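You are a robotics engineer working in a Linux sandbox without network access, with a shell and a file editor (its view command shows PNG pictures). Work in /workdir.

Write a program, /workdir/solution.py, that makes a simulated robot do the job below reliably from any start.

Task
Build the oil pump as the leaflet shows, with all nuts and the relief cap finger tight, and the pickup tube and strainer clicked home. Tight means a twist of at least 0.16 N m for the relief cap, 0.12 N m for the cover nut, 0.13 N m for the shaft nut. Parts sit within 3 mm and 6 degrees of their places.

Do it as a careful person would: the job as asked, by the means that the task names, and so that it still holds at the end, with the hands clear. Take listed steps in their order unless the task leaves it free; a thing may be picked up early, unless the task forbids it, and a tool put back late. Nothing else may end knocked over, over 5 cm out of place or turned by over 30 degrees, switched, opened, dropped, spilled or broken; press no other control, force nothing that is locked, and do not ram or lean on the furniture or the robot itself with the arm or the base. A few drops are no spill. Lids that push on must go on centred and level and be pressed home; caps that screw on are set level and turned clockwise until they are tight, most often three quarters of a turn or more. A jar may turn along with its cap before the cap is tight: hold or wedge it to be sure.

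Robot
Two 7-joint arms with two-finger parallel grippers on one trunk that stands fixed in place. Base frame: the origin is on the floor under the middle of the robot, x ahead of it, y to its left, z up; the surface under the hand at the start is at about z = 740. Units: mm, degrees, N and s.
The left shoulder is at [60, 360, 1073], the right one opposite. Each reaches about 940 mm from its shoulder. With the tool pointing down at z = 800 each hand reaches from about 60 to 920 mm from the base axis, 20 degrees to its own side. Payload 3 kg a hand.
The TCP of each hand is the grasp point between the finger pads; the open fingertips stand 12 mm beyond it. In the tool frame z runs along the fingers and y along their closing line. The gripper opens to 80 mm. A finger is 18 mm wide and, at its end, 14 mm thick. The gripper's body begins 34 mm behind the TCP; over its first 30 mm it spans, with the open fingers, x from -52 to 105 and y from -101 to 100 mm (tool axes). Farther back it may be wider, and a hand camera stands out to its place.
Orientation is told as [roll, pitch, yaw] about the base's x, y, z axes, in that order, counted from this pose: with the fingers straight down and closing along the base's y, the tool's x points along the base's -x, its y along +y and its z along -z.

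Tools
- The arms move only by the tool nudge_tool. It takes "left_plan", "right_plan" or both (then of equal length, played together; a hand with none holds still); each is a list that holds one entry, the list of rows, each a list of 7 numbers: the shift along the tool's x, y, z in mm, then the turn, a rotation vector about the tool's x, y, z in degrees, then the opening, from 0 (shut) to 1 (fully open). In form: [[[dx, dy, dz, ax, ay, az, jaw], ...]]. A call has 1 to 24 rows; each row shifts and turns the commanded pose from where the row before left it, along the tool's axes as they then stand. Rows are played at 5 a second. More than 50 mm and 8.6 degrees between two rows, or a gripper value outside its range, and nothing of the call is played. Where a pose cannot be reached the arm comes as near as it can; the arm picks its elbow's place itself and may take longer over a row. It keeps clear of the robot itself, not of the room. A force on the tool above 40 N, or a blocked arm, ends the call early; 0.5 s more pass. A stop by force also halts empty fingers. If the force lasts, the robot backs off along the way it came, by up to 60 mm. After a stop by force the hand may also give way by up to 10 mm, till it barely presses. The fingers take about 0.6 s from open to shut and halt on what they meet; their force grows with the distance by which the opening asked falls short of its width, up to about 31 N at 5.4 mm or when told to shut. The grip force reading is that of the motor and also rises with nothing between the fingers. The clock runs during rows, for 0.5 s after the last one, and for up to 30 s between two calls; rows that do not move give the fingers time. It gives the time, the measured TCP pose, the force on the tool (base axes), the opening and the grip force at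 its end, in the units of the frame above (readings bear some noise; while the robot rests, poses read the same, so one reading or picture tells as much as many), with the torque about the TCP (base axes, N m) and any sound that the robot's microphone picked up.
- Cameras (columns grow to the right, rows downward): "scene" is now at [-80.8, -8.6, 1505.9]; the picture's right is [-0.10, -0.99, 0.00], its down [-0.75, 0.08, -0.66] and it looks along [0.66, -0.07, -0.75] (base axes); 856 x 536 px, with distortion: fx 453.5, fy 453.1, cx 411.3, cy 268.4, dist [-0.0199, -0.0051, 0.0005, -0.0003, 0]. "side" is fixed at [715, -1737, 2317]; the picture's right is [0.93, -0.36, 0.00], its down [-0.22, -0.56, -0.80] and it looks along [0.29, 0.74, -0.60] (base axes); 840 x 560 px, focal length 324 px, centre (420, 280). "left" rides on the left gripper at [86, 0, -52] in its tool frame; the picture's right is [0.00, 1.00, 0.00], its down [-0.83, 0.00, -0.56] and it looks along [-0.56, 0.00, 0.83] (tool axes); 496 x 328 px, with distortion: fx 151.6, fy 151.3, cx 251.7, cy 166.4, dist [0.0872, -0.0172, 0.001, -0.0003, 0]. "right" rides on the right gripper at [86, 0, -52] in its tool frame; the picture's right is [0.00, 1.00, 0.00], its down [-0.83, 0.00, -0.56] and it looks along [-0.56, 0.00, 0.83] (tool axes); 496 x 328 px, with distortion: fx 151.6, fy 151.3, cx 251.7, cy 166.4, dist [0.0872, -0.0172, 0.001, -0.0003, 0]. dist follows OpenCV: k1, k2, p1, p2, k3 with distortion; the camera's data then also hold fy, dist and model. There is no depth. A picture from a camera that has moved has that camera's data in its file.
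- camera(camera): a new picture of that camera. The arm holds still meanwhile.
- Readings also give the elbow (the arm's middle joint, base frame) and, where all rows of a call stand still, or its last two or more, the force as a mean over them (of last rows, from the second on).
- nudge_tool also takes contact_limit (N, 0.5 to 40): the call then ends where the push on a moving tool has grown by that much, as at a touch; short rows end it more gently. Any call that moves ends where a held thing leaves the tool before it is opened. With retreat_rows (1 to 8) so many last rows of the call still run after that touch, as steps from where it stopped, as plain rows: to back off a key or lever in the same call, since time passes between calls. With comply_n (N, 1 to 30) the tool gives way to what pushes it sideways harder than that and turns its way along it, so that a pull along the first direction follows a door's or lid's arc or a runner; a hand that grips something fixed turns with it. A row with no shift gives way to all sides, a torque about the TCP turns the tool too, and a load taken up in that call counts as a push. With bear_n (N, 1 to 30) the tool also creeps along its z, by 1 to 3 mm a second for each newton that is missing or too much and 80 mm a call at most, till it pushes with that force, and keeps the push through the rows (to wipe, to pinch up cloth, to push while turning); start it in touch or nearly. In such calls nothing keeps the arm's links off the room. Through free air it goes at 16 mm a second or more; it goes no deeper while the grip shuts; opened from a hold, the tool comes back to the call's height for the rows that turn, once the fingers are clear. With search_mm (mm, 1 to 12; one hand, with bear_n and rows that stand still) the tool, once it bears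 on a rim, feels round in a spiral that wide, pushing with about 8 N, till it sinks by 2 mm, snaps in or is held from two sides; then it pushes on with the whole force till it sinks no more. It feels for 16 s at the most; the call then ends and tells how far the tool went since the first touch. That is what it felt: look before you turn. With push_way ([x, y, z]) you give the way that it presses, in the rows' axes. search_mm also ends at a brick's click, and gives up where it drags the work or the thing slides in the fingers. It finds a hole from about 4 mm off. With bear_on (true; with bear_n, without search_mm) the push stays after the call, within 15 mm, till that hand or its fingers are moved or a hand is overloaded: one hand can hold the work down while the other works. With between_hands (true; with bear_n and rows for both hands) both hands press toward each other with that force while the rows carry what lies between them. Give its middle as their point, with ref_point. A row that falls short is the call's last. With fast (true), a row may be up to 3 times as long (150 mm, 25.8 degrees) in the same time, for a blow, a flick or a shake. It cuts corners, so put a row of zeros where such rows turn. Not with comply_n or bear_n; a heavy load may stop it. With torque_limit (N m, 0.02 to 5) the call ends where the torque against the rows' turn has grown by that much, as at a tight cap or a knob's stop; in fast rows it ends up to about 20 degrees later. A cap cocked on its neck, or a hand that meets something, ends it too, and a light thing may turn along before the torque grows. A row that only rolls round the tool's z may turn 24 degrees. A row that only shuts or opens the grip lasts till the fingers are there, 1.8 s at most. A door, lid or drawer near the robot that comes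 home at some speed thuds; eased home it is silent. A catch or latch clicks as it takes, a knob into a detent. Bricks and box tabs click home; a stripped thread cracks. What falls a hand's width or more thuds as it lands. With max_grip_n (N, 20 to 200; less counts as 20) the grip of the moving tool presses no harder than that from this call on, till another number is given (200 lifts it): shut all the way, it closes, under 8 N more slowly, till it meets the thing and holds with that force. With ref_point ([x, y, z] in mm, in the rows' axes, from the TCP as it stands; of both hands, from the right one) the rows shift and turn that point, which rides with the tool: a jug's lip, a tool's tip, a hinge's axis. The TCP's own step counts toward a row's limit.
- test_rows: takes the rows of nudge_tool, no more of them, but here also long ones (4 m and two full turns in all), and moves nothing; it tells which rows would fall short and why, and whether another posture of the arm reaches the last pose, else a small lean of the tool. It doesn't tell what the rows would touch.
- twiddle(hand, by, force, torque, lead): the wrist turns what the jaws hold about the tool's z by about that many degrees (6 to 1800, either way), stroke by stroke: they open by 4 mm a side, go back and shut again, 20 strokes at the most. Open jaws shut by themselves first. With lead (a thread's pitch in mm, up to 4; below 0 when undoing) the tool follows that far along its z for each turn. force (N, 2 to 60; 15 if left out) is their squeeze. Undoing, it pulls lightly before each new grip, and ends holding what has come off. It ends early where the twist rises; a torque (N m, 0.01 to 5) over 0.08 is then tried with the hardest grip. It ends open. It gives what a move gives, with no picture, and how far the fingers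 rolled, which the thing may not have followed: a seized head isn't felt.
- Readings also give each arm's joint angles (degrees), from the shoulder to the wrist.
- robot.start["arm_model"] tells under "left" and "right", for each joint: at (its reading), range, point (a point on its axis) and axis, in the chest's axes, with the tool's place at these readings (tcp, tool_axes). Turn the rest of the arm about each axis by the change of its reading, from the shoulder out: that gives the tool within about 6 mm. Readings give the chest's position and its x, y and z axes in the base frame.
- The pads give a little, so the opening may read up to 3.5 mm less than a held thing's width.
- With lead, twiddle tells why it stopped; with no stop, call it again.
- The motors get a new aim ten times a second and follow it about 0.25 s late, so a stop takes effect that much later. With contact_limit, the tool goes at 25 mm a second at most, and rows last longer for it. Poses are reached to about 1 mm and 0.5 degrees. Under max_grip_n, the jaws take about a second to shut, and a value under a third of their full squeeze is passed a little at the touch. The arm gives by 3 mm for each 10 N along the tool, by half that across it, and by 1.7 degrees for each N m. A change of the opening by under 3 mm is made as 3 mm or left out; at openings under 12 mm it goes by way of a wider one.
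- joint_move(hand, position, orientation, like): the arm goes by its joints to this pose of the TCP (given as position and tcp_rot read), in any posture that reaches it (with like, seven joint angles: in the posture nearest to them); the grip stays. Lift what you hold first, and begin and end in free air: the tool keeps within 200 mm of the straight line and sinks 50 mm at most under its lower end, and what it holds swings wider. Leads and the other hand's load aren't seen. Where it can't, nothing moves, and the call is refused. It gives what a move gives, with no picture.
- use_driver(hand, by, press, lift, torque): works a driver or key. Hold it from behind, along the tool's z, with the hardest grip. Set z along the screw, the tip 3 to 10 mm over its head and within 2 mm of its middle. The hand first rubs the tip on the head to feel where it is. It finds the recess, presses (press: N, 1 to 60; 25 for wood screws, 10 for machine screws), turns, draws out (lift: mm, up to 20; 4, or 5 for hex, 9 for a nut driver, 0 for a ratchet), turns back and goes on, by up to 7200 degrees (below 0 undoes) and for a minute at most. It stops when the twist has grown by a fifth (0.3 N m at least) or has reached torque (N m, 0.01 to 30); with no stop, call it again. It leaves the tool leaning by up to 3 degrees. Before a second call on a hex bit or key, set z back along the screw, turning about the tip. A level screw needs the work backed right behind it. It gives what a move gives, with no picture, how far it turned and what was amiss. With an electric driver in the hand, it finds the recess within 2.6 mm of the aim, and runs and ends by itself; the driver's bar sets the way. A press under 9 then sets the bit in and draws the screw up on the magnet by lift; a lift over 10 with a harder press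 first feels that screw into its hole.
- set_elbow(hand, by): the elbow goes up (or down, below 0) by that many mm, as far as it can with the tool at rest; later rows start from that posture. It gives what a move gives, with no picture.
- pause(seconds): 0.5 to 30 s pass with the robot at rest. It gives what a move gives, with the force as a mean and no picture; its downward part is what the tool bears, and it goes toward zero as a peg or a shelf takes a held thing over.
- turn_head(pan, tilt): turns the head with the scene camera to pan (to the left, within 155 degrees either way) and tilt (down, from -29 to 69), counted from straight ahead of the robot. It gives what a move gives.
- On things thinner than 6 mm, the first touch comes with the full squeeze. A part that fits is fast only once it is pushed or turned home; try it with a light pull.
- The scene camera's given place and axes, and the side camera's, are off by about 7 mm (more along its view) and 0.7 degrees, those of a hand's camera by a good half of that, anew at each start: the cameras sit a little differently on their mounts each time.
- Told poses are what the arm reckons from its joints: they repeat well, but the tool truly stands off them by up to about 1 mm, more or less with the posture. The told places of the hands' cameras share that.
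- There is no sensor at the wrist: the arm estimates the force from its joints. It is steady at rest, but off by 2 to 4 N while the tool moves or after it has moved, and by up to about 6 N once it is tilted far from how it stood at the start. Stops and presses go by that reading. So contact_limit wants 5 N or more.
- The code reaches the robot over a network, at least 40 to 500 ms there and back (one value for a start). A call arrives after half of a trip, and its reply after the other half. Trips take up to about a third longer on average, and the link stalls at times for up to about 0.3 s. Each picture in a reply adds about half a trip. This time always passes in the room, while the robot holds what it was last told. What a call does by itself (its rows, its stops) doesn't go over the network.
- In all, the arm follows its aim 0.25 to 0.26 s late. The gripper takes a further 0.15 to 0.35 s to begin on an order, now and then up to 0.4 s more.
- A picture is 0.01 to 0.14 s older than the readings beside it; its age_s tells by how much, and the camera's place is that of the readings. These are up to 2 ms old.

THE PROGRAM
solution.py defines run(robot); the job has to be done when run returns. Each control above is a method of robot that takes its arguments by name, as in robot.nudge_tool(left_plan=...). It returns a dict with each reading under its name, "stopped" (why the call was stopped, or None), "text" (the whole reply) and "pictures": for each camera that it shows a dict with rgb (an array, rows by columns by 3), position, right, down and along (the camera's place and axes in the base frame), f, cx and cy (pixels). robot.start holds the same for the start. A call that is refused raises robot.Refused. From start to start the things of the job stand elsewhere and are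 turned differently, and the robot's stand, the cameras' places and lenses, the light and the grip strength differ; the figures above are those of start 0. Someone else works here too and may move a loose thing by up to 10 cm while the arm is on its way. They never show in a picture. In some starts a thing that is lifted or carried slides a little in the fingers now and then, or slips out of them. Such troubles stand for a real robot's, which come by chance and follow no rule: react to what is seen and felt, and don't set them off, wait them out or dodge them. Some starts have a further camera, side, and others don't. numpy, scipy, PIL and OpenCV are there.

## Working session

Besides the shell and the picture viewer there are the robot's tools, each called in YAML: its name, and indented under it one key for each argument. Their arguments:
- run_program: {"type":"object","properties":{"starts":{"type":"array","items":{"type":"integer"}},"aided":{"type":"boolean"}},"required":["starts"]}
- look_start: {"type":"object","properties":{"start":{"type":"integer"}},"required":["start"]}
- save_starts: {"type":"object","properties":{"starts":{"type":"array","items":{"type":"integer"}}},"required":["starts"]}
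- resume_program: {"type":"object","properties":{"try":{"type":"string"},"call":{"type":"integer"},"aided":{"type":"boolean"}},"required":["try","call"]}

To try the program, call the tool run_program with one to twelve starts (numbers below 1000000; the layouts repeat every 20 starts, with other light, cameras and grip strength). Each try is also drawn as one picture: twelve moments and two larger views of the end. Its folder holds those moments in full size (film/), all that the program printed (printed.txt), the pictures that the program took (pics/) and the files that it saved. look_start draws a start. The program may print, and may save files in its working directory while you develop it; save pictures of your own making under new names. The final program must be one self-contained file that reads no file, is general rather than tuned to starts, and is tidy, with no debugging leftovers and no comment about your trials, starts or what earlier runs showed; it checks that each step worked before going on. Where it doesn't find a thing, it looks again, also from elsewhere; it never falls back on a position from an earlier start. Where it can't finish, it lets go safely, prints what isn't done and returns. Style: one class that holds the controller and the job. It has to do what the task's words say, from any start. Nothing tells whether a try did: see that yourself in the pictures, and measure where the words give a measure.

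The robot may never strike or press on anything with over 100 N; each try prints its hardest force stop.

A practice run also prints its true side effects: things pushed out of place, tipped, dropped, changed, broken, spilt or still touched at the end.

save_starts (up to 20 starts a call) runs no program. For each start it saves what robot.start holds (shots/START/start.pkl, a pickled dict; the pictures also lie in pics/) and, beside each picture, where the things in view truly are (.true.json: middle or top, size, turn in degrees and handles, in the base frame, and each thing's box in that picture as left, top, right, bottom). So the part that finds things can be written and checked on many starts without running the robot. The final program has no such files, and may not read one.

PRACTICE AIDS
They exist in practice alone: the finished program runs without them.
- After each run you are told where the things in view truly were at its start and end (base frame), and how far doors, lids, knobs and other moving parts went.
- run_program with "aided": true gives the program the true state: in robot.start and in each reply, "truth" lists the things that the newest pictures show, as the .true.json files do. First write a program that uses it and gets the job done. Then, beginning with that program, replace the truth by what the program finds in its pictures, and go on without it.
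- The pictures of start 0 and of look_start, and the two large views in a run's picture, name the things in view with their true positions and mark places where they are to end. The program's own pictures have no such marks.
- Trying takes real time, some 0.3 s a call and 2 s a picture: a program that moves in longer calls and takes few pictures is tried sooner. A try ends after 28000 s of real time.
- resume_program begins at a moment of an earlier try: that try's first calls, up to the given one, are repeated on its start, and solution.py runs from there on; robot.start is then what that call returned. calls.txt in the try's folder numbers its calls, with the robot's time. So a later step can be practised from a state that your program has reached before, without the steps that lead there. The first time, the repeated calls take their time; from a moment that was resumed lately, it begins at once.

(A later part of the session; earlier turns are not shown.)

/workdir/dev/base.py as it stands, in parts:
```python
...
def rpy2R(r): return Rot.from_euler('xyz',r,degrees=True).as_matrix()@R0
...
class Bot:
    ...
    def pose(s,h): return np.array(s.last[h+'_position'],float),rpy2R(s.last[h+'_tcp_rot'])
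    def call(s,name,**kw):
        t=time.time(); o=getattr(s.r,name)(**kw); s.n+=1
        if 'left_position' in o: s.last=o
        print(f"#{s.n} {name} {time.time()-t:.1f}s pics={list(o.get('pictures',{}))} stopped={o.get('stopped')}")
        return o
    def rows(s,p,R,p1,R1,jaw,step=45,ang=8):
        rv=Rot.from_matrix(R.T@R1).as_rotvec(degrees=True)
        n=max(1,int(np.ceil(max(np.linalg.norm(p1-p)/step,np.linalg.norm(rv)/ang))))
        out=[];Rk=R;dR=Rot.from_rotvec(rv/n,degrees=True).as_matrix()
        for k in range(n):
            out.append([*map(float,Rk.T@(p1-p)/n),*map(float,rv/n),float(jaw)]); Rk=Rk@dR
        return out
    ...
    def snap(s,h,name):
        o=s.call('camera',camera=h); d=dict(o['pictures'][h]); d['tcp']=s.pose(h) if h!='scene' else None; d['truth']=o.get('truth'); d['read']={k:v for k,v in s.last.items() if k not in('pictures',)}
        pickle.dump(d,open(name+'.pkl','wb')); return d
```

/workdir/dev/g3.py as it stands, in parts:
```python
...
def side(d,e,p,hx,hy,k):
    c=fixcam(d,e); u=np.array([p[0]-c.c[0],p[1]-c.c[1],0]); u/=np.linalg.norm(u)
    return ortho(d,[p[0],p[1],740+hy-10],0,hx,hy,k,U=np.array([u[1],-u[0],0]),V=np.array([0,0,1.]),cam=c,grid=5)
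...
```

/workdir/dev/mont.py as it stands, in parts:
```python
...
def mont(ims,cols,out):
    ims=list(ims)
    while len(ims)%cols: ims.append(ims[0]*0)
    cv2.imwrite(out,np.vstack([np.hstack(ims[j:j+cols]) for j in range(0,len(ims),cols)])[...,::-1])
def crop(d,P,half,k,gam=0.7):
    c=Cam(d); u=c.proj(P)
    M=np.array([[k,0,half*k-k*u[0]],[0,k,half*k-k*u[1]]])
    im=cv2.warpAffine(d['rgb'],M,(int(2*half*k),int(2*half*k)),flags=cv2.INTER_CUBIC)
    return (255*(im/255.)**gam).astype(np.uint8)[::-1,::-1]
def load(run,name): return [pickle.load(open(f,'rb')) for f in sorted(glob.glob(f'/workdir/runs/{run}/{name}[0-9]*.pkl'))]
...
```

View /workdir/v/a.png

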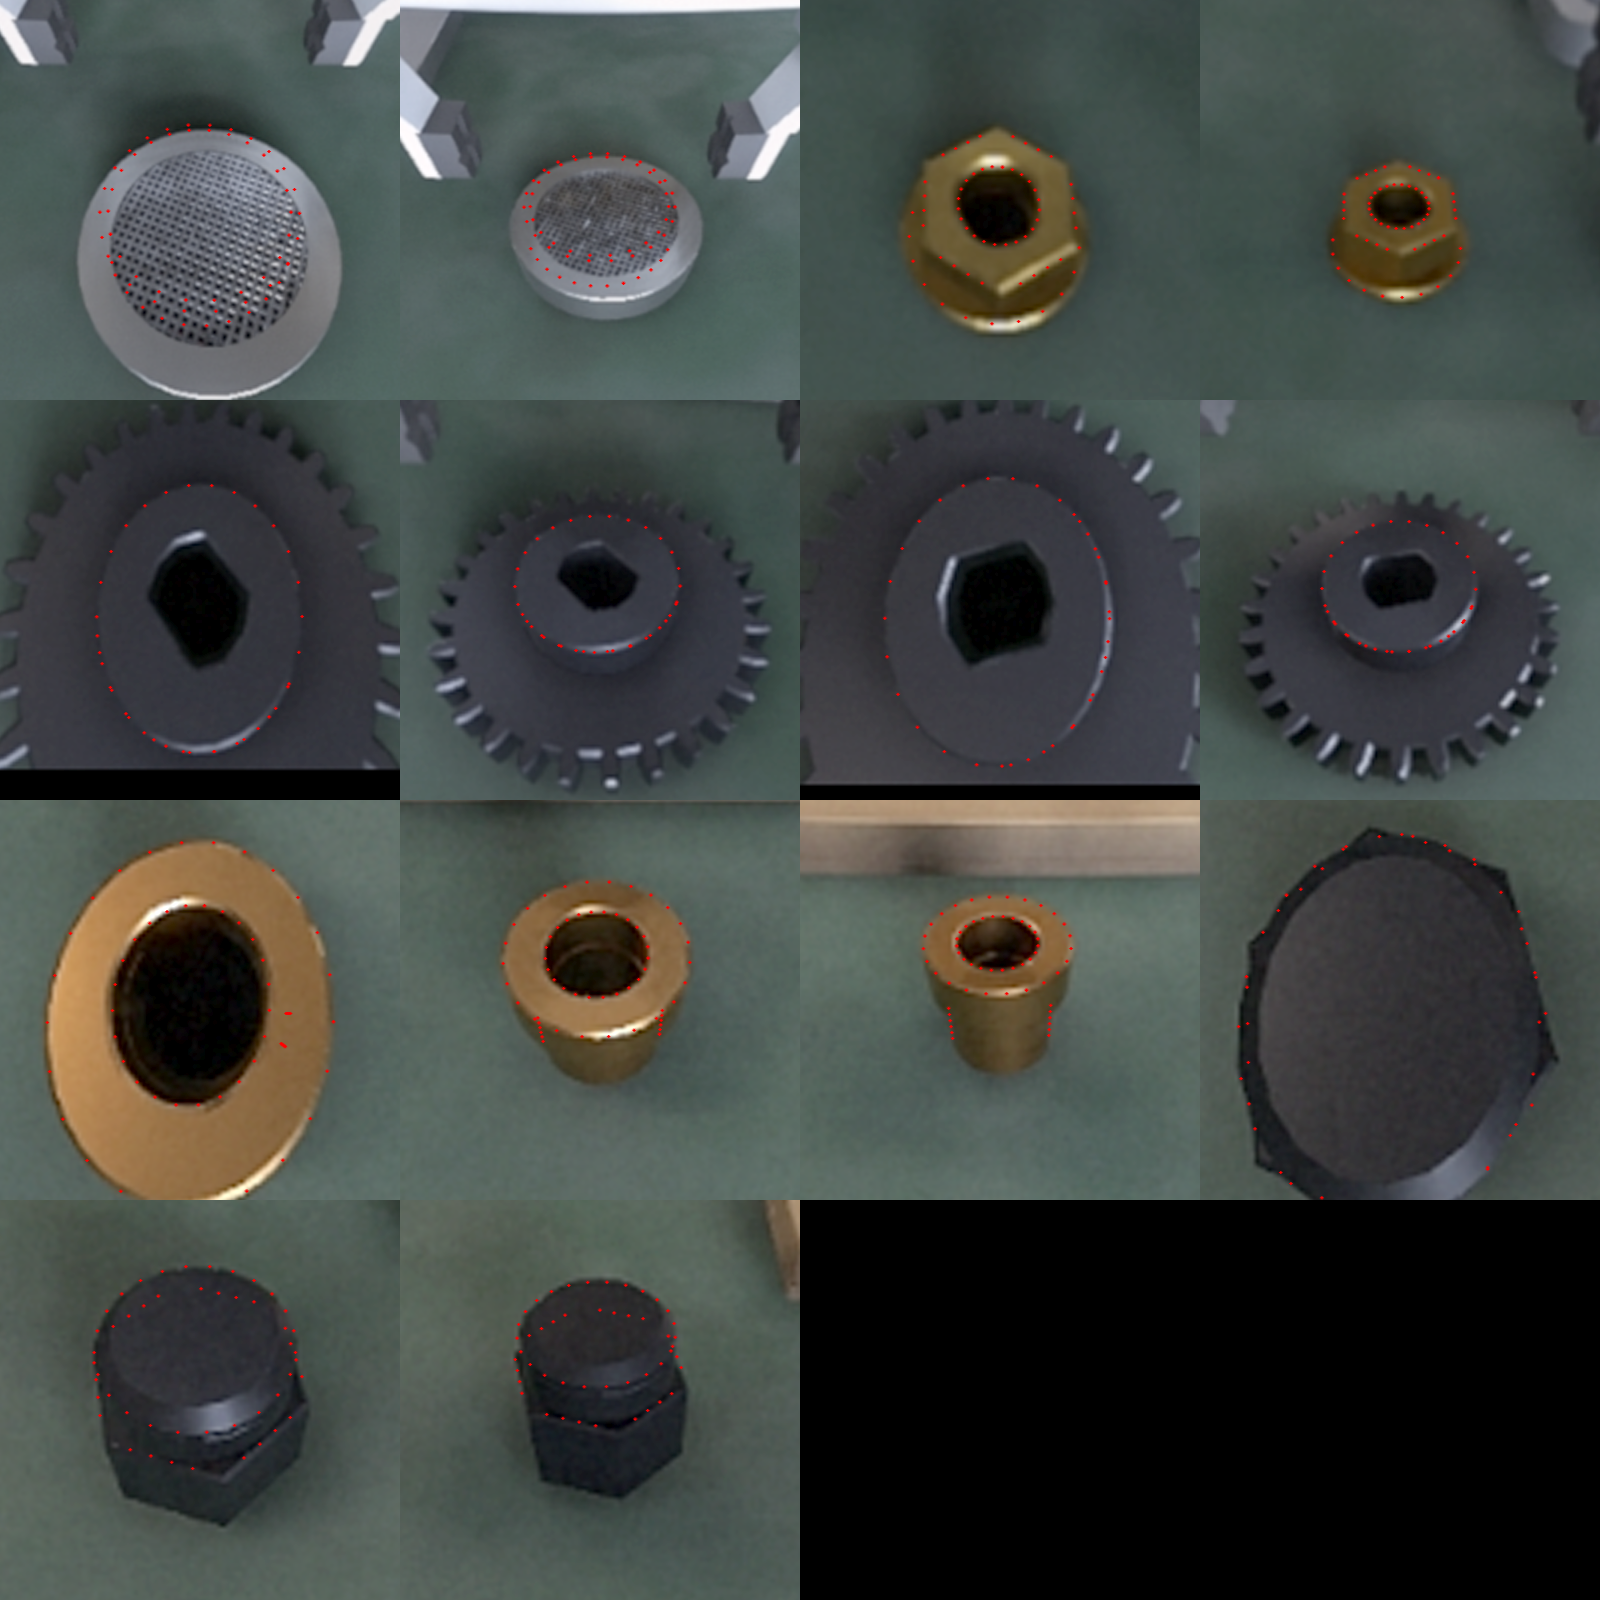

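View /workdir/v/b.png

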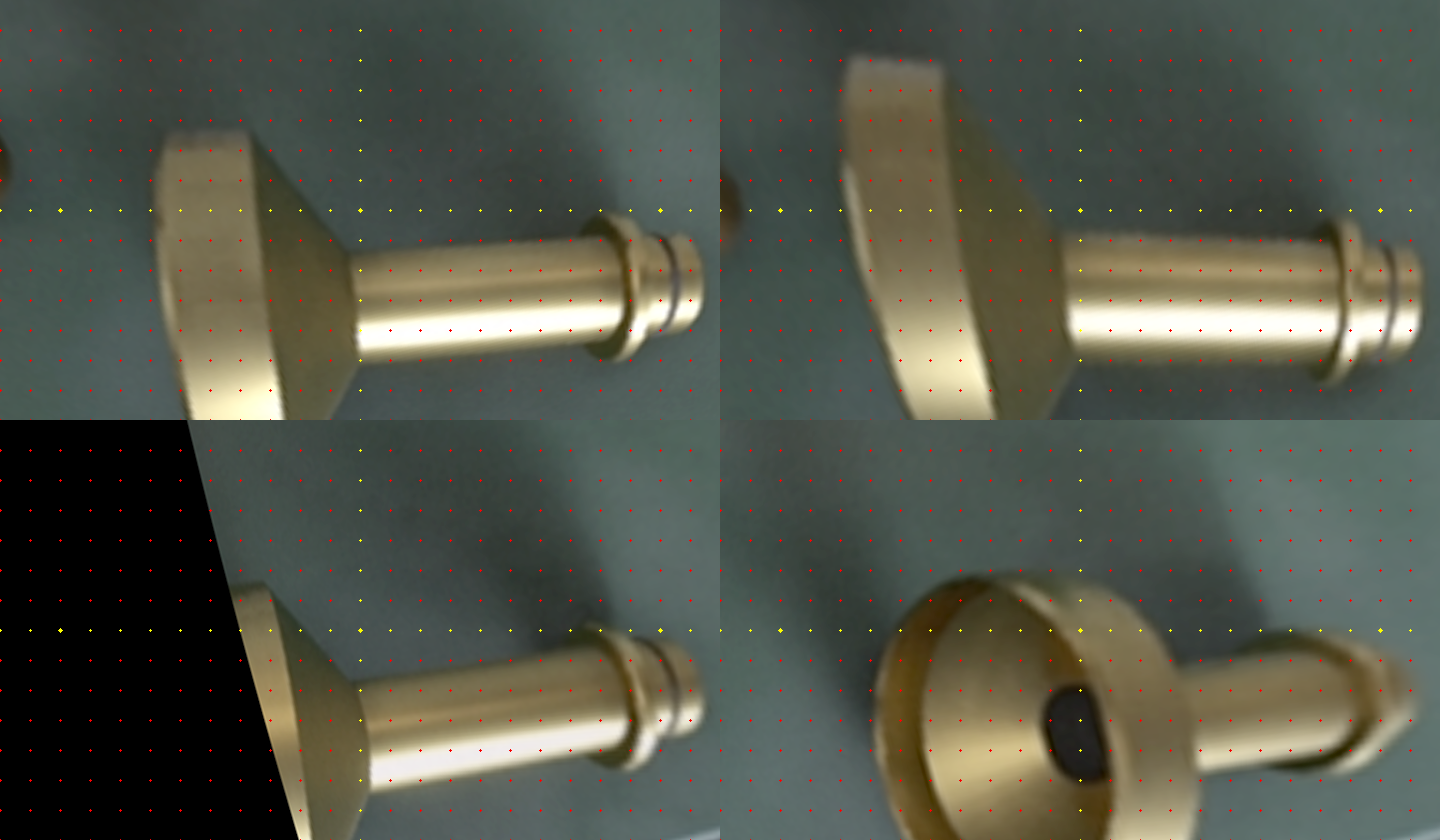

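```bash
cd /workdir
cat > dev/arm.py <<'EOF'
def Ryaw(yaw,pitch=0,roll=0): return rpy2R([roll,pitch,yaw])
class Arm:
    def __init__(s,b,h):
        s.b=b; s.h=h; s.sync(); s.jaw=min(1,b.last[h+'_grip_width']/80) if b.last[h+'_grasp_force']<5 else 0
    def meas(s): return s.b.pose(s.h)
    def sync(s): s.p,s.R=s.meas(); s.n=0
    def rd(s,k): return s.b.last[s.h+'_'+k]
    def show(s,tag=''):
        o=s.b.last; extra=[l for l in o['text'].split('\n') if not l.startswith(('left','right','chest','head','clock'))]
        print(f"   {tag} {s.h[0]} {s.rd('position')} {s.rd('tcp_rot')} F{s.rd('contact_force')} M{s.rd('moment')} w{s.rd('grip_width')} g{s.rd('grasp_force')} j7 {s.rd('joint angles')[6]} t{o['clock']}",extra or '')
    def raw(s,rows,tag='',**kw):
        o=s.b.call('nudge_tool',**{s.h+'_plan':[[[float(v) for v in r] for r in rows]]},**kw); s.sync(); s.jaw=rows[-1][6]; s.show(tag); return o
    def to(s,p1,R1=None,jaw=None,step=45,tag='',hold=0,**kw):
        if R1 is None: R1=s.R
        if np.shape(R1)==(): R1=Ryaw(R1)
        if jaw is not None: s.jaw=jaw
        p1=np.array(p1,float); rows=s.b.rows(s.p,s.R,p1,R1,s.jaw,step)+[[0,0,0,0,0,0,s.jaw]]*hold
        for k in range(0,len(rows),24):
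            o=s.b.call('nudge_tool',**{s.h+'_plan':[rows[k:k+24]]},**kw)
            if o['stopped']: break
        m,Rm=s.meas()
        if o['stopped'] or np.linalg.norm(m-p1)>4: s.sync()
        else:
            s.p,s.R=p1,R1
            if s.n<4 and not kw:
                s.n+=1; g=1/(s.n+1); s.p=s.p+g*(m-s.p); s.R=s.R@Rot.from_rotvec(g*Rot.from_matrix(s.R.T@Rm).as_rotvec()).as_matrix()
        s.show(tag); return o
    def z(s,z,**kw): return s.to([s.p[0],s.p[1],z],**kw)
    def fine(s,p1,R1=None,tol=.35):
        p1=np.array(p1,float)
        if R1 is None: R1=s.R
        s.to(p1,R1)
        for k in range(4):
            e=p1-s.meas()[0]
            if np.hypot(*e[:2])<tol: break
            s.to(s.p+e*[.7,.7,0],R1,tag='fine')
    def grip(s,w,**kw):
        s.jaw=w/80; o=s.b.call('nudge_tool',**{s.h+'_plan':[[[0,0,0,0,0,0,s.jaw]]]},**kw); s.show('grip'); return o
    def travel(s,p,yaw,zs=900,jaw=None):
        if s.p[2]<zs-1: s.z(zs)
        s.to([p[0],p[1],zs],yaw,jaw=jaw)
    def look(s,name): return s.b.snap(s.h,name)
def Rz(a):
    a=np.radians(a); return np.array([[np.cos(a),-np.sin(a),0],[np.sin(a),np.cos(a),0],[0,0,1]])
def B(x,y,z=0): return np.array([620.3,-19.1,z])+Rz(-2.65)@np.array([x,y,0])
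EOF
sed -i 's/        print(f"#{s.n} {name} {time.time()-t:.1f}s pics=.*/        print(f"#{s.n} {name[:5]}"+(f" STOP {o[chr(115)+chr(116)+chr(111)+chr(112)+chr(112)+chr(101)+chr(100)]}" if o.get("stopped") else ""),end=" " if name!="camera" else "\\n")/' dev/base.py
cat > dev/e4.py <<'EOF'
def truth(b,names):
    o=b.call('camera',camera='scene')
    print([(t['name'],t['centre'],t['foot_top_z'],t['yaw'],t['tilt']) for t in o['truth'] if any(n in t['name'] for n in names)])
def run(robot):
    b=Bot(robot); L=Arm(b,'left'); R=Arm(b,'right')
    R.to([520,-420,1000],60); 
    R.to([590,-230,880],Ryaw(80,-20))
    # table and face heights
    L.travel(B(0,41),0,jaw=0); L.z(805); L.to(B(0,41,785),step=1.5,contact_limit=5,tag='face'); 
    for k in range(2): L.z(L.p[2]-1,hold=2)
    L.travel([540,140],0); L.z(765); L.to([540,140,745],step=1.5,contact_limit=5,tag='table')
    for k in range(2): L.z(L.p[2]-1,hold=2)
    for i,(src,dst) in enumerate([([624,272],B(-54,0)),([624,322],B(54,-9))]):
        L.travel(src,0,jaw=30/80); L.fine([*src,810]); L.look(f'd{i}0'); L.z(786); L.grip(0); L.look(f'd{i}1')
        L.travel(dst,-2.65,zs=900); L.fine([*dst[:2],828]); L.look(f'd{i}2'); R.look(f'd{i}3')
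        L.to([*L.p[:2],790],step=2,contact_limit=8,tag='insert'); R.look(f'd{i}4')
        L.grip(25); R.look(f'd{i}5'); L.z(850); truth(b,['dowel','body'])
    # short gear
    L.travel([807,189],0,jaw=40/80); L.fine([807,189,830]); L.look('s0'); L.z(804); L.grip(0); L.look('s1')
    L.z(920); L.travel(B(17.5,0),-2.65,zs=920); L.fine(B(17.5,0,850)); L.look('s2'); R.look('s3')
    L.to([*L.p[:2],795],step=2,contact_limit=8,tag='insert'); R.look('s4'); L.grip(30); L.z(880); truth(b,['shaft','body'])
EOF
cat dev/base.py dev/arm.py dev/e4.py > solution.py
```

```text
(no output)
```

run_program:
  starts: [0]
  aided: true

```text
start 0: the program ran to its end; ended at 84 s after 77 calls; force stops 0; side effects: none; picture: runs/005_start0/film.png
truly, at the start (base frame, mm): oil pump body middle [644.0, -20.0, 772.0], turned -3.0 degrees; dowel middle [624.0, 322.0, 765.0], turned -90.0 degrees; dowel middle [624.0, 272.0, 765.0], turned -90.0 degrees; long-shaft gear middle [680.0, 83.0, 790.0], turned 29.0 degrees; short-shaft gear middle [807.0, 189.0, 773.0], turned 51.0 degrees; relief plunger middle [594.0, 75.0, 753.0], turned -53.0 degrees; relief spring middle [533.0, 302.0, 758.0], turned 26.0 degrees; pump cover middle [629.0, -358.0, 752.0], turned 2.0 degrees; flanged bush middle [534.0, 242.0, 752.0], turned -78.0 degrees; flanged bush middle [495.0, 15.0, 752.0], turned 108.0 degrees; drive gear middle [705.0, -209.0, 750.0], turned -137.0 degrees; relief cap middle [545.0, 399.0, 755.0], turned -17.0 degrees; cover nut middle [500.0, -319.0, 745.0], turned 27.0 degrees; cover nut middle [427.0, -238.0, 745.0], turned 17.0 degrees; cover nut middle [579.0, -154.0, 745.0], turned 108.0 degrees; cover nut middle [730.0, -409.0, 745.0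], turned -167.0 degrees
truly, at the end (base frame, mm): oil pump body middle [644.0, -20.0, 772.0], turned -3.0 degrees; dowel middle [674.0, -30.0, 775.0], turned -93.0 degrees; dowel middle [567.0, -16.0, 775.0], turned -92.0 degrees; long-shaft gear middle [680.0, 83.0, 790.0], turned 29.0 degrees; short-shaft gear middle [638.0, -20.0, 778.0], turned 48.0 degrees; relief plunger middle [594.0, 75.0, 753.0], turned -53.0 degrees; relief spring middle [533.0, 302.0, 758.0], turned 26.0 degrees; pump cover middle [629.0, -358.0, 752.0], turned 2.0 degrees; flanged bush middle [534.0, 242.0, 752.0], turned -78.0 degrees; flanged bush middle [495.0, 15.0, 752.0], turned 108.0 degrees; drive gear middle [705.0, -209.0, 750.0], turned -137.0 degrees; relief cap middle [545.0, 399.0, 755.0], turned -17.0 degrees; cover nut middle [500.0, -319.0, 745.0], turned 27.0 degrees; cover nut middle [427.0, -238.0, 745.0], turned 17.0 degrees; cover nut middle [579.0, -154.0, 745.0], turned 108.0 degrees; cover nut middle [730.0, -409.0, 745.0], turned -167.0 degrees
grip l [674.2, -27.5, 796.2] [0.1, -0.2, -2.6] F[0.5, 6.4, 2.6] M[-0.1, 0.01, 0.02] w23.9 g0.0 j7 33.5 t63.9 
#57 camer
#58 nudge     l [673.9, -29.9, 849.3] [0.2, -0.1, -2.6] F[1.4, 1.3, 0.3] M[-0.02, 0.11, 0.01] w25.0 g0.1 j7 33.4 t65.0 
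#59 camer
[('oil pump body', [644.0, -20.0, 772.0], [740.0, 803.0], -3.0, 0), ('dowel', [674.0, -30.0, 775.0], [754.0, 796.0], -93.0, 0), ('dowel', [567.0, -16.0, 775.0], [754.0, 796.0], -92.0, 0)]
#60 nudge     l [674.1, -29.9, 899.5] [0.2, -0.1, -2.6] F[0.4, 1.3, -0.1] M[-0.17, -0.02, 0.16] w25.0 g0.1 j7 33.0 t66.2 
#61 nudge     l [806.9, 188.8, 900.5] [-0.4, 0.0, -0.2] F[0.5, 0.9, -0.3] M[-0.11, 0.02, 0.14] w39.8 g0.1 j7 14.0 t68.0 
#62 nudge     l [806.5, 189.4, 828.7] [-0.2, 0.0, -0.1] F[1.3, -0.6, 0.9] M[0.19, 0.17, 0.04] w39.8 g0.1 j7 14.2 t69.1 
#63 nudge    fine l [806.7, 188.9, 829.3] [-0.2, -0.1, -0.1] F[1.4, -0.3, 0.9] M[0.15, 0.17, 0.02] w39.8 g0.1 j7 14.2 t69.9 
#64 camer
#65 nudge     l [807.0, 188.7, 805.0] [-0.2, -0.1, -0.1] F[1.8, -0.8, 2.1] M[0.06, 0.17, 0.12] w39.8 g0.1 j7 14.2 t70.8 
#66 nudge    grip l [807.3, 189.0, 803.3] [-0.2, 0.0, -0.1] F[1.8, -0.3, 1.8] M[0.02, 0.12, 0.21] w13.5 g30.6 j7 14.2 t72.0 
#67 camer
#68 nudge     l [807.3, 189.2, 919.5] [-0.2, 0.1, -0.1] F[1.2, -1.2, -2.2] M[0.19, 0.1, 0.08] w13.5 g31.3 j7 14.0 t73.5 
#69 nudge     l [637.8, -20.1, 919.9] [0.0, 0.1, -2.6] F[1.0, 0.9, -0.7] M[-0.1, 0.1, -0.04] w13.5 g31.4 j7 33.8 t75.3 
#70 nudge     l [638.0, -20.1, 850.2] [-0.1, 0.1, -2.6] F[0.3, 0.6, 0.0] M[-0.06, 0.06, 0.11] w13.5 g31.4 j7 34.1 t76.3 
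#71 camer
#72 camer
#73 nudge STOP stopped in row 24 (left hand): the force on the tool changed by as much as was asked; the commanded pose now lies on the row's line, as far along as the tool got    insert l [638.5, -19.9, 808.2] [-0.1, 0.2, -2.6] F[1.4, 0.4, -0.3] M[0.1, 0.13, 0.17] w13.5 g31.2 j7 34.4 t82.0 ["stopped in row 24 (left hand): the force on the tool changed by as much as was asked; the commanded pose now lies on the row's line, as far along as the tool got"]
#74 camer
#75 nudge    grip l [637.6, -19.9, 808.5] [-0.1, 0.1, -2.6] F[1.4, 0.0, 1.6] M[0.07, 0.12, 0.11] w30.4 g0.0 j7 34.4 t83.3 
#76 nudge     l [638.3, -20.6, 880.1] [0.0, 0.1, -2.6] F[1.2, 1.4, 0.1] M[-0.18, 0.14, 0.11] w30.4 g0.1 j7 33.9 t84.3 
#77 camer
[('oil pump body', [644.0, -20.0, 772.0], [740.0, 803.0], -3.0, 0), ('long-shaft gear', [680.0, 83.0, 790.0], [740.0, 840.0], 29.0, 0), ('short-shaft gear', [638.0, -20.0, 778.0], [745.0, 811.0], 48.0, 0)]
```

```bash
cd /workdir; grep -n "face\|table\|insert\|grip" -A0 runs/005_start0/printed.txt | sed 's/stopped in row[^;]*;[^]]*got//g' | cut -c1-200; sed -n 8,20p runs/005_start0/printed.txt | cut -c1-160; python3 -c "
import sys; sys.path.insert(0,'dev')
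from fit import *
r='005_start0'
def ld(n): return pickle.load(open(f'runs/{r}/{n}.pkl','rb'))
L=[]
for n in ['d00','d01','d02','s1','s2']:
    d=ld(n); L.append(crop(d,d['tcp'][0]+[0,0,-15],66.7,3))
for n in ['d03','d04','s4']:
    d=ld(n); L.append(crop(d,[620,-20,800],66.7,3))
mont(L,4,'v/a.png')
"
```

```text
5:#5 nudge STOP     face l [622.4, 21.1, 792.6] [0.1, -0.1, 0.2] F[0.7, 1.0, 1.7] M[-0.08, 0.09, 0.21] w0.0 g21.6 j7 36.8 t10.0 [""]
--
11:#11 nudge STOP     table l [540.8, 140.2, 752.4] [0.0, 0.1, 0.1] F[1.1, 0.6, 1.9] M[-0.05, 0.11, 0.09] w0.0 g22.1 j7 30.6 t18.9 [""]
--
21:#21 nudge    grip l [624.1, 271.7, 785.2] [0.0, 0.0, -0.4] F[2.1, 0.4, 2.2] M[-0.07, 0.15, 0.09] w8.8 g31.4 j7 10.7 t28.8 
--
29:#29 nudge STOP     insert l [566.9, -15.9, 795.4] [-0.1, -0.1, -2.6] F[0.5, 0.6, 3.1] M[-0.07, 0.0, 0.17] w8.8 g30.8 j7 39.9 t38.5 [""]
--
31:#31 nudge    grip l [566.8, -15.8, 795.3] [-0.1, -0.1, -2.6] F[-0.1, 0.6, 2.4] M[-0.07, 0.0, 0.16] w25.0 g0.0 j7 39.9 t39.8 
--
45:#44 nudge    grip l [624.0, 321.4, 785.8] [-0.1, 0.1, -0.3] F[1.4, 0.3, 0.9] M[-0.02, 0.04, -0.05] w8.8 g30.9 j7 4.5 t50.9 
--
55:#54 nudge STOP     insert l [674.5, -30.4, 795.9] [0.2, -0.2, -2.7] F[1.5, 0.7, 2.5] M[-0.08, 0.11, 0.1] w8.8 g31.0 j7 33.6 t62.6 [""]
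--
57:#56 nudge    grip l [674.2, -27.5, 796.2] [0.1, -0.2, -2.6] F[0.5, 6.4, 2.6] M[-0.1, 0.01, 0.02] w23.9 g0.0 j7 33.5 t63.9 
--
68:#66 nudge    grip l [807.3, 189.0, 803.3] [-0.2, 0.0, -0.1] F[1.8, -0.3, 1.8] M[0.02, 0.12, 0.21] w13.5 g30.6 j7 14.2 t72.0 
--
75:#73 nudge STOP     insert l [638.5, -19.9, 808.2] [-0.1, 0.2, -2.6] F[1.4, 0.4, -0.3] M[0.1, 0.13, 0.17] w13.5 g31.2 j7 34.4 t82.0 [""]
--
77:#75 nudge    grip l [637.6, -19.9, 808.5] [-0.1, 0.1, -2.6] F[1.4, 0.0, 1.6] M[0.07, 0.12, 0.11] w30.4 g0.0 j7 34.4 t83.3 
#8 nudge     l [621.9, 21.6, 899.2] [0.1, -0.1, 0.2] F[0.6, -0.3, -0.8] M[0.09, 0.04, 0.03] w0.0 g21.0 j7 35.4 t13.6 
#9 nudge     l [540.7, 140.5, 899.6] [-0.1, -0.1, 0.1] F[0.8, 0.2, 0.3] M[0.03, 0.02, 0.13] w0.0 g21.5 j7 26.6 t14.9 
#10 nudge     l [540.0, 139.4, 764.0] [0.1, 0.2, 0.1] F[1.9, 1.6, 1.1] M[-0.09, 0.14, 0.15] w0.0 g21.3 j7 30.5 t16.1 
#11 nudge STOP stopped in row 11 (left hand): the force on the tool changed by as much as was asked; the commanded pose now lies on the row's line, as far along
#12 nudge     l [540.8, 140.2, 752.3] [0.0, 0.1, 0.1] F[0.4, 1.0, 4.6] M[-0.06, 0.1, 0.09] w0.0 g21.0 j7 30.6 t20.1 
#13 nudge     l [540.8, 140.2, 752.3] [0.0, 0.0, 0.1] F[-0.6, 1.7, 7.1] M[-0.08, 0.08, 0.08] w0.0 g21.3 j7 30.7 t21.3 
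#14 nudge     l [540.7, 140.2, 899.1] [0.0, 0.1, 0.1] F[1.0, 1.6, 0.0] M[-0.07, 0.15, 0.11] w0.0 g21.4 j7 26.9 t22.7 
#15 nudge     l [624.9, 272.0, 899.0] [-0.1, 0.2, -0.5] F[1.5, -0.8, 1.2] M[-0.02, 0.11, 0.11] w29.9 g0.0 j7 9.4 t24.1 
#16 nudge     l [624.3, 271.6, 810.8] [0.0, 0.1, -0.4] F[2.6, 0.8, 2.3] M[-0.12, 0.24, 0.16] w29.9 g0.0 j7 10.5 t25.1 
#17 nudge    fine l [624.5, 271.4, 809.8] [0.0, 0.1, -0.4] F[2.7, 1.4, 1.5] M[-0.17, 0.29, 0.17] w29.9 g0.1 j7 10.5 t25.9 
#18 nudge    fine l [624.2, 272.0, 810.0] [0.0, 0.0, -0.4] F[2.5, 1.2, 1.2] M[-0.06, 0.28, 0.18] w29.9 g0.1 j7 10.5 t26.7 
#19 camer
#20 nudge     l [624.3, 271.7, 785.5] [0.0, 0.0, -0.4] F[2.1, 0.3, 2.0] M[-0.08, 0.16, 0.08] w29.9 g0.1 j7 10.7 t27.6 
```

View /workdir/v/a.png

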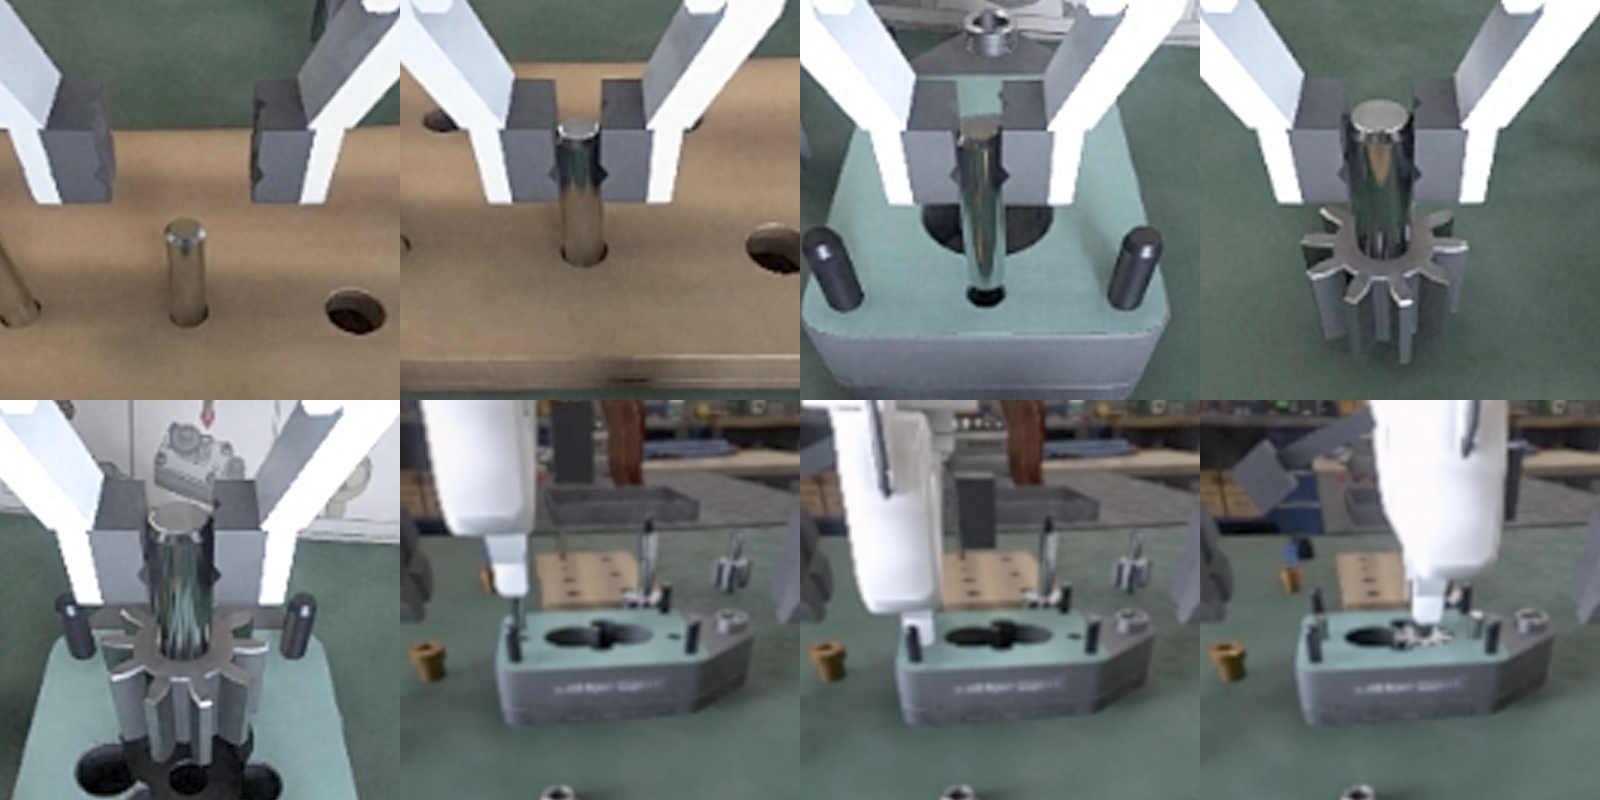

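```bash
cd /workdir
sed -i 's/extra=\[l for l in o\[.text.\].split(.\\n.) if not l.startswith((.left.,.right.,.chest.,.head.,.clock.))\]/extra=[l[:230] for l in o["text"].split("\\n") if not l.startswith(("left","right","chest","head","clock","stopped"))]/' dev/arm.py
sed -i 's/STOP {o\[chr(115)+chr(116)+chr(111)+chr(112)+chr(112)+chr(101)+chr(100)\]}/STOP {o[chr(115)+chr(116)+chr(111)+chr(112)+chr(112)+chr(101)+chr(100)].replace("the force on the tool changed by as much as was asked","touch").split("; the commanded")[0]}/' dev/base.py
cat >> dev/arm.py <<'EOF'
def truth(b,names):
    o=b.call('camera',camera='scene')
    print('TRUTH',[(t['name'],t['centre'],t['foot_top_z'],t['yaw'],t['tilt']) for t in o['truth'] if any(n in t['name'] for n in names)])
EOF
cat > dev/e5.py <<'EOF'
def run(robot):
    print(list(robot.start))
    b=Bot(robot); b.call('pause',seconds=.5); L=Arm(b,'left'); R=Arm(b,'right')
    L.travel([680.2,83],29,jaw=30/80); L.fine([680.2,83,850]); L.z(820); L.grip(0); L.look('l0')
    L.z(920); L.travel(B(-17.5,0),0.7,zs=920); L.fine(B(-17.5,0,868)); L.look('l1')
    L.to([*L.p[:2],815],step=2.5,contact_limit=8,tag='insert'); L.look('l2'); L.grip(22); L.z(900); truth(b,['shaft','body'])
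    L.travel([594,75],0,jaw=30/80); L.z(830); L.look('p0'); L.fine([594,75,790]); L.look('p1'); L.z(771); L.grip(0); L.look('p2')
    L.travel(B(98,0),-92.65+90); L.fine(B(98,0,826)); L.look('p3'); R.look('p4')
    L.to([*L.p[:2],795],step=2,contact_limit=8,tag='insert'); L.z(L.p[2]+1); L.grip(24); L.look('p5'); L.z(880); truth(b,['relief','body'])
    L.travel([533,302],0,jaw=30/80); L.fine([533,302,800]); L.z(778); L.grip(0); L.look('r0')
    L.travel(B(98,0),-92.65+90); L.fine(B(98,0,833)); L.look('r1')
    L.to([*L.p[:2],795],step=2,contact_limit=6,tag='insert'); L.z(L.p[2]+1); L.grip(24); L.look('r2'); L.z(880); R.look('r3'); truth(b,['relief','body'])
    L.travel([545.1,398.4],-17.7+30,jaw=50/80); L.fine([545.1,398.4,795]); L.z(762); L.grip(0); L.look('c0')
    L.travel(B(98,0),60); L.fine(B(98,0,835)); L.look('c1')
    L.to([*L.p[:2],795],step=1.5,contact_limit=6,tag='insert'); L.look('c2'); R.look('c3'); truth(b,['relief','body'])
EOF
cat dev/base.py dev/arm.py dev/e5.py > solution.py
```

```text
(no output)
```

resume_program:
  try: "runs/005_start0"
  call: 77
  aided: true

```text
start 0: the program ran to its end; ended at 167 s after 78 calls; force stops 2, the hardest at 40 N; side effects: lube plug is still touched; picture: runs/006_start0/film.png
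truly, at the start (base frame, mm): oil pump body middle [644.0, -20.0, 772.0], turned -3.0 degrees; dowel middle [624.0, 322.0, 765.0], turned -90.0 degrees; dowel middle [624.0, 272.0, 765.0], turned -90.0 degrees; long-shaft gear middle [680.0, 83.0, 790.0], turned 29.0 degrees; short-shaft gear middle [807.0, 189.0, 773.0], turned 51.0 degrees; relief plunger middle [594.0, 75.0, 753.0], turned -53.0 degrees; relief spring middle [533.0, 302.0, 758.0], turned 26.0 degrees; pump cover middle [629.0, -358.0, 752.0], turned 2.0 degrees; flanged bush middle [534.0, 242.0, 752.0], turned -78.0 degrees; flanged bush middle [495.0, 15.0, 752.0], turned 108.0 degrees; drive gear middle [705.0, -209.0, 750.0], turned -137.0 degrees; relief cap middle [545.0, 399.0, 755.0], turned -17.0 degrees; cover nut middle [500.0, -319.0, 745.0], turned 27.0 degrees; cover nut middle [427.0, -238.0, 745.0], turned 17.0 degrees; cover nut middle [579.0, -154.0, 745.0], turned 108.0 degrees; cover nut middle [730.0, -409.0, 745.0], turned -167.0 degrees
truly, at the end (base frame, mm): oil pump body middle [644.0, -20.0, 772.0], turned -3.0 degrees; dowel middle [674.0, -30.0, 775.0], turned -93.0 degrees; dowel middle [567.0, -16.0, 775.0], turned -92.0 degrees; long-shaft gear middle [603.0, -18.0, 795.0], turned 0.0 degrees; short-shaft gear middle [639.0, -20.0, 778.0], turned 48.0 degrees; relief plunger middle [650.0, 83.0, 753.0], turned -65.0 degrees; pump cover middle [629.0, -358.0, 752.0], turned 2.0 degrees; flanged bush middle [534.0, 242.0, 752.0], turned -78.0 degrees; flanged bush middle [495.0, 15.0, 752.0], turned 108.0 degrees; drive gear middle [705.0, -209.0, 750.0], turned -137.0 degrees; relief cap middle [718.0, -23.0, 802.0], turned 31.0 degrees; cover nut middle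 [500.0, -319.0, 745.0], turned 27.0 degrees; cover nut middle [427.0, -238.0, 745.0], turned 17.0 degrees; cover nut middle [579.0, -154.0, 745.0], turned 108.0 degrees; cover nut middle [730.0, -409.0, 745.0], turned -167.0 degrees; shaft nut middle [506.0, -271.0, 745.0], turned 149.0 degrees
] M[-0.19, 0.13, 0.05] w23.7 g0.0 j7 30.1 t145.8 ['stops so far: 2, the hardest at 40 N']
#61 nudge     l [545.5, 398.6, 899.2] [-0.3, -0.2, 12.1] F[1.7, -0.1, 0.4] M[0.05, 0.04, 0.13] w49.7 g0.0 j7 6.4 t148.6 ['stops so far: 2, the hardest at 40 N']
#62 nudge     l [545.9, 399.0, 794.7] [0.0, 0.1, 12.0] F[0.3, 0.7, 1.3] M[-0.1, -0.01, 0.15] w49.7 g0.2 j7 4.9 t149.8 ['stops so far: 2, the hardest at 40 N']
#63 nudge    fine l [545.3, 397.7, 794.5] [0.0, 0.0, 12.1] F[0.7, 0.7, 1.1] M[-0.1, 0.03, 0.17] w49.7 g0.2 j7 5.1 t150.6 ['stops so far: 2, the hardest at 40 N']
#64 nudge    fine l [545.5, 398.8, 794.8] [0.0, 0.0, 12.1] F[0.7, 0.2, 0.6] M[-0.09, 0.03, 0.13] w49.7 g0.1 j7 4.9 t151.4 ['stops so far: 2, the hardest at 40 N']
#65 nudge    fine l [545.4, 398.8, 794.7] [0.0, 0.0, 12.1] F[0.5, 0.2, 0.8] M[-0.09, 0.02, 0.14] w49.7 g0.0 j7 4.9 t152.2 ['stops so far: 2, the hardest at 40 N']
#66 nudge    fine l [544.4, 397.9, 794.7] [0.0, 0.0, 12.1] F[0.9, 0.6, 0.7] M[-0.09, 0.15, 0.11] w49.7 g0.1 j7 5.0 t152.9 ['stops so far: 2, the hardest at 40 N']
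#67 nudge     l [544.5, 397.8, 761.6] [0.0, 0.1, 12.1] F[1.9, 0.4, 1.5] M[-0.17, 0.16, 0.01] w49.7 g0.1 j7 4.5 t153.9 ['stops so far: 2, the hardest at 40 N']
#68 nudge    grip l [544.4, 397.9, 761.6] [0.0, 0.0, 12.1] F[1.8, 0.4, 1.8] M[-0.18, 0.14, 0.04] w29.6 g31.0 j7 4.4 t155.6 ['stops so far: 2, the hardest at 40 N']
#69 camer
#70 nudge     l [543.8, 398.2, 899.1] [0.0, 0.1, 12.0] F[2.8, 0.9, 0.0] M[-0.11, 0.27, 0.04] w29.6 g31.1 j7 6.9 t157.1 ['stops so far: 2, the hardest at 40 N']
#71 nudge     l [717.8, -23.6, 899.4] [0.1, -0.1, 59.9] F[0.6, 1.3, 0.0] M[-0.12, 0.07, 0.14] w29.6 g30.8 j7 89.7 t160.2 ['stops so far: 2, the hardest at 40 N']
#72 nudge     l [718.0, -23.2, 835.2] [0.0, -0.1, 59.9] F[0.8, 0.8, 0.8] M[-0.12, 0.04, 0.12] w29.6 g31.0 j7 89.6 t161.2 ['stops so far: 2, the hardest at 40 N']
#73 nudge    fine l [718.1, -23.5, 834.4] [0.1, -0.1, 59.9] F[1.4, 0.8, 0.1] M[-0.09, 0.11, 0.14] w29.6 g30.8 j7 89.6 t162.0 ['stops so far: 2, the hardest at 40 N']
#74 camer
#75 nudge STOP stopped in row 19 (left hand): touch    insert l [717.7, -23.7, 808.0] [0.1, -0.2, 59.9] F[0.7, 1.1, 1.3] M[-0.08, 0.12, 0.17] w29.6 g31.2 j7 89.6 t166.6 ['stops so far: 2, the hardest at 40 N']
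#76 camer
#77 camer
#78 camer
TRUTH [('oil pump body', [644.0, -20.0, 772.0], [740.0, 803.0], -3.0, 0), ('relief plunger', [650.0, 83.0, 753.0], [740.0, 766.0], -65.0, 0), ('relief cap', [718.0, -23.0, 802.0], [786.0, 817.0], 31.0, 0)]
```

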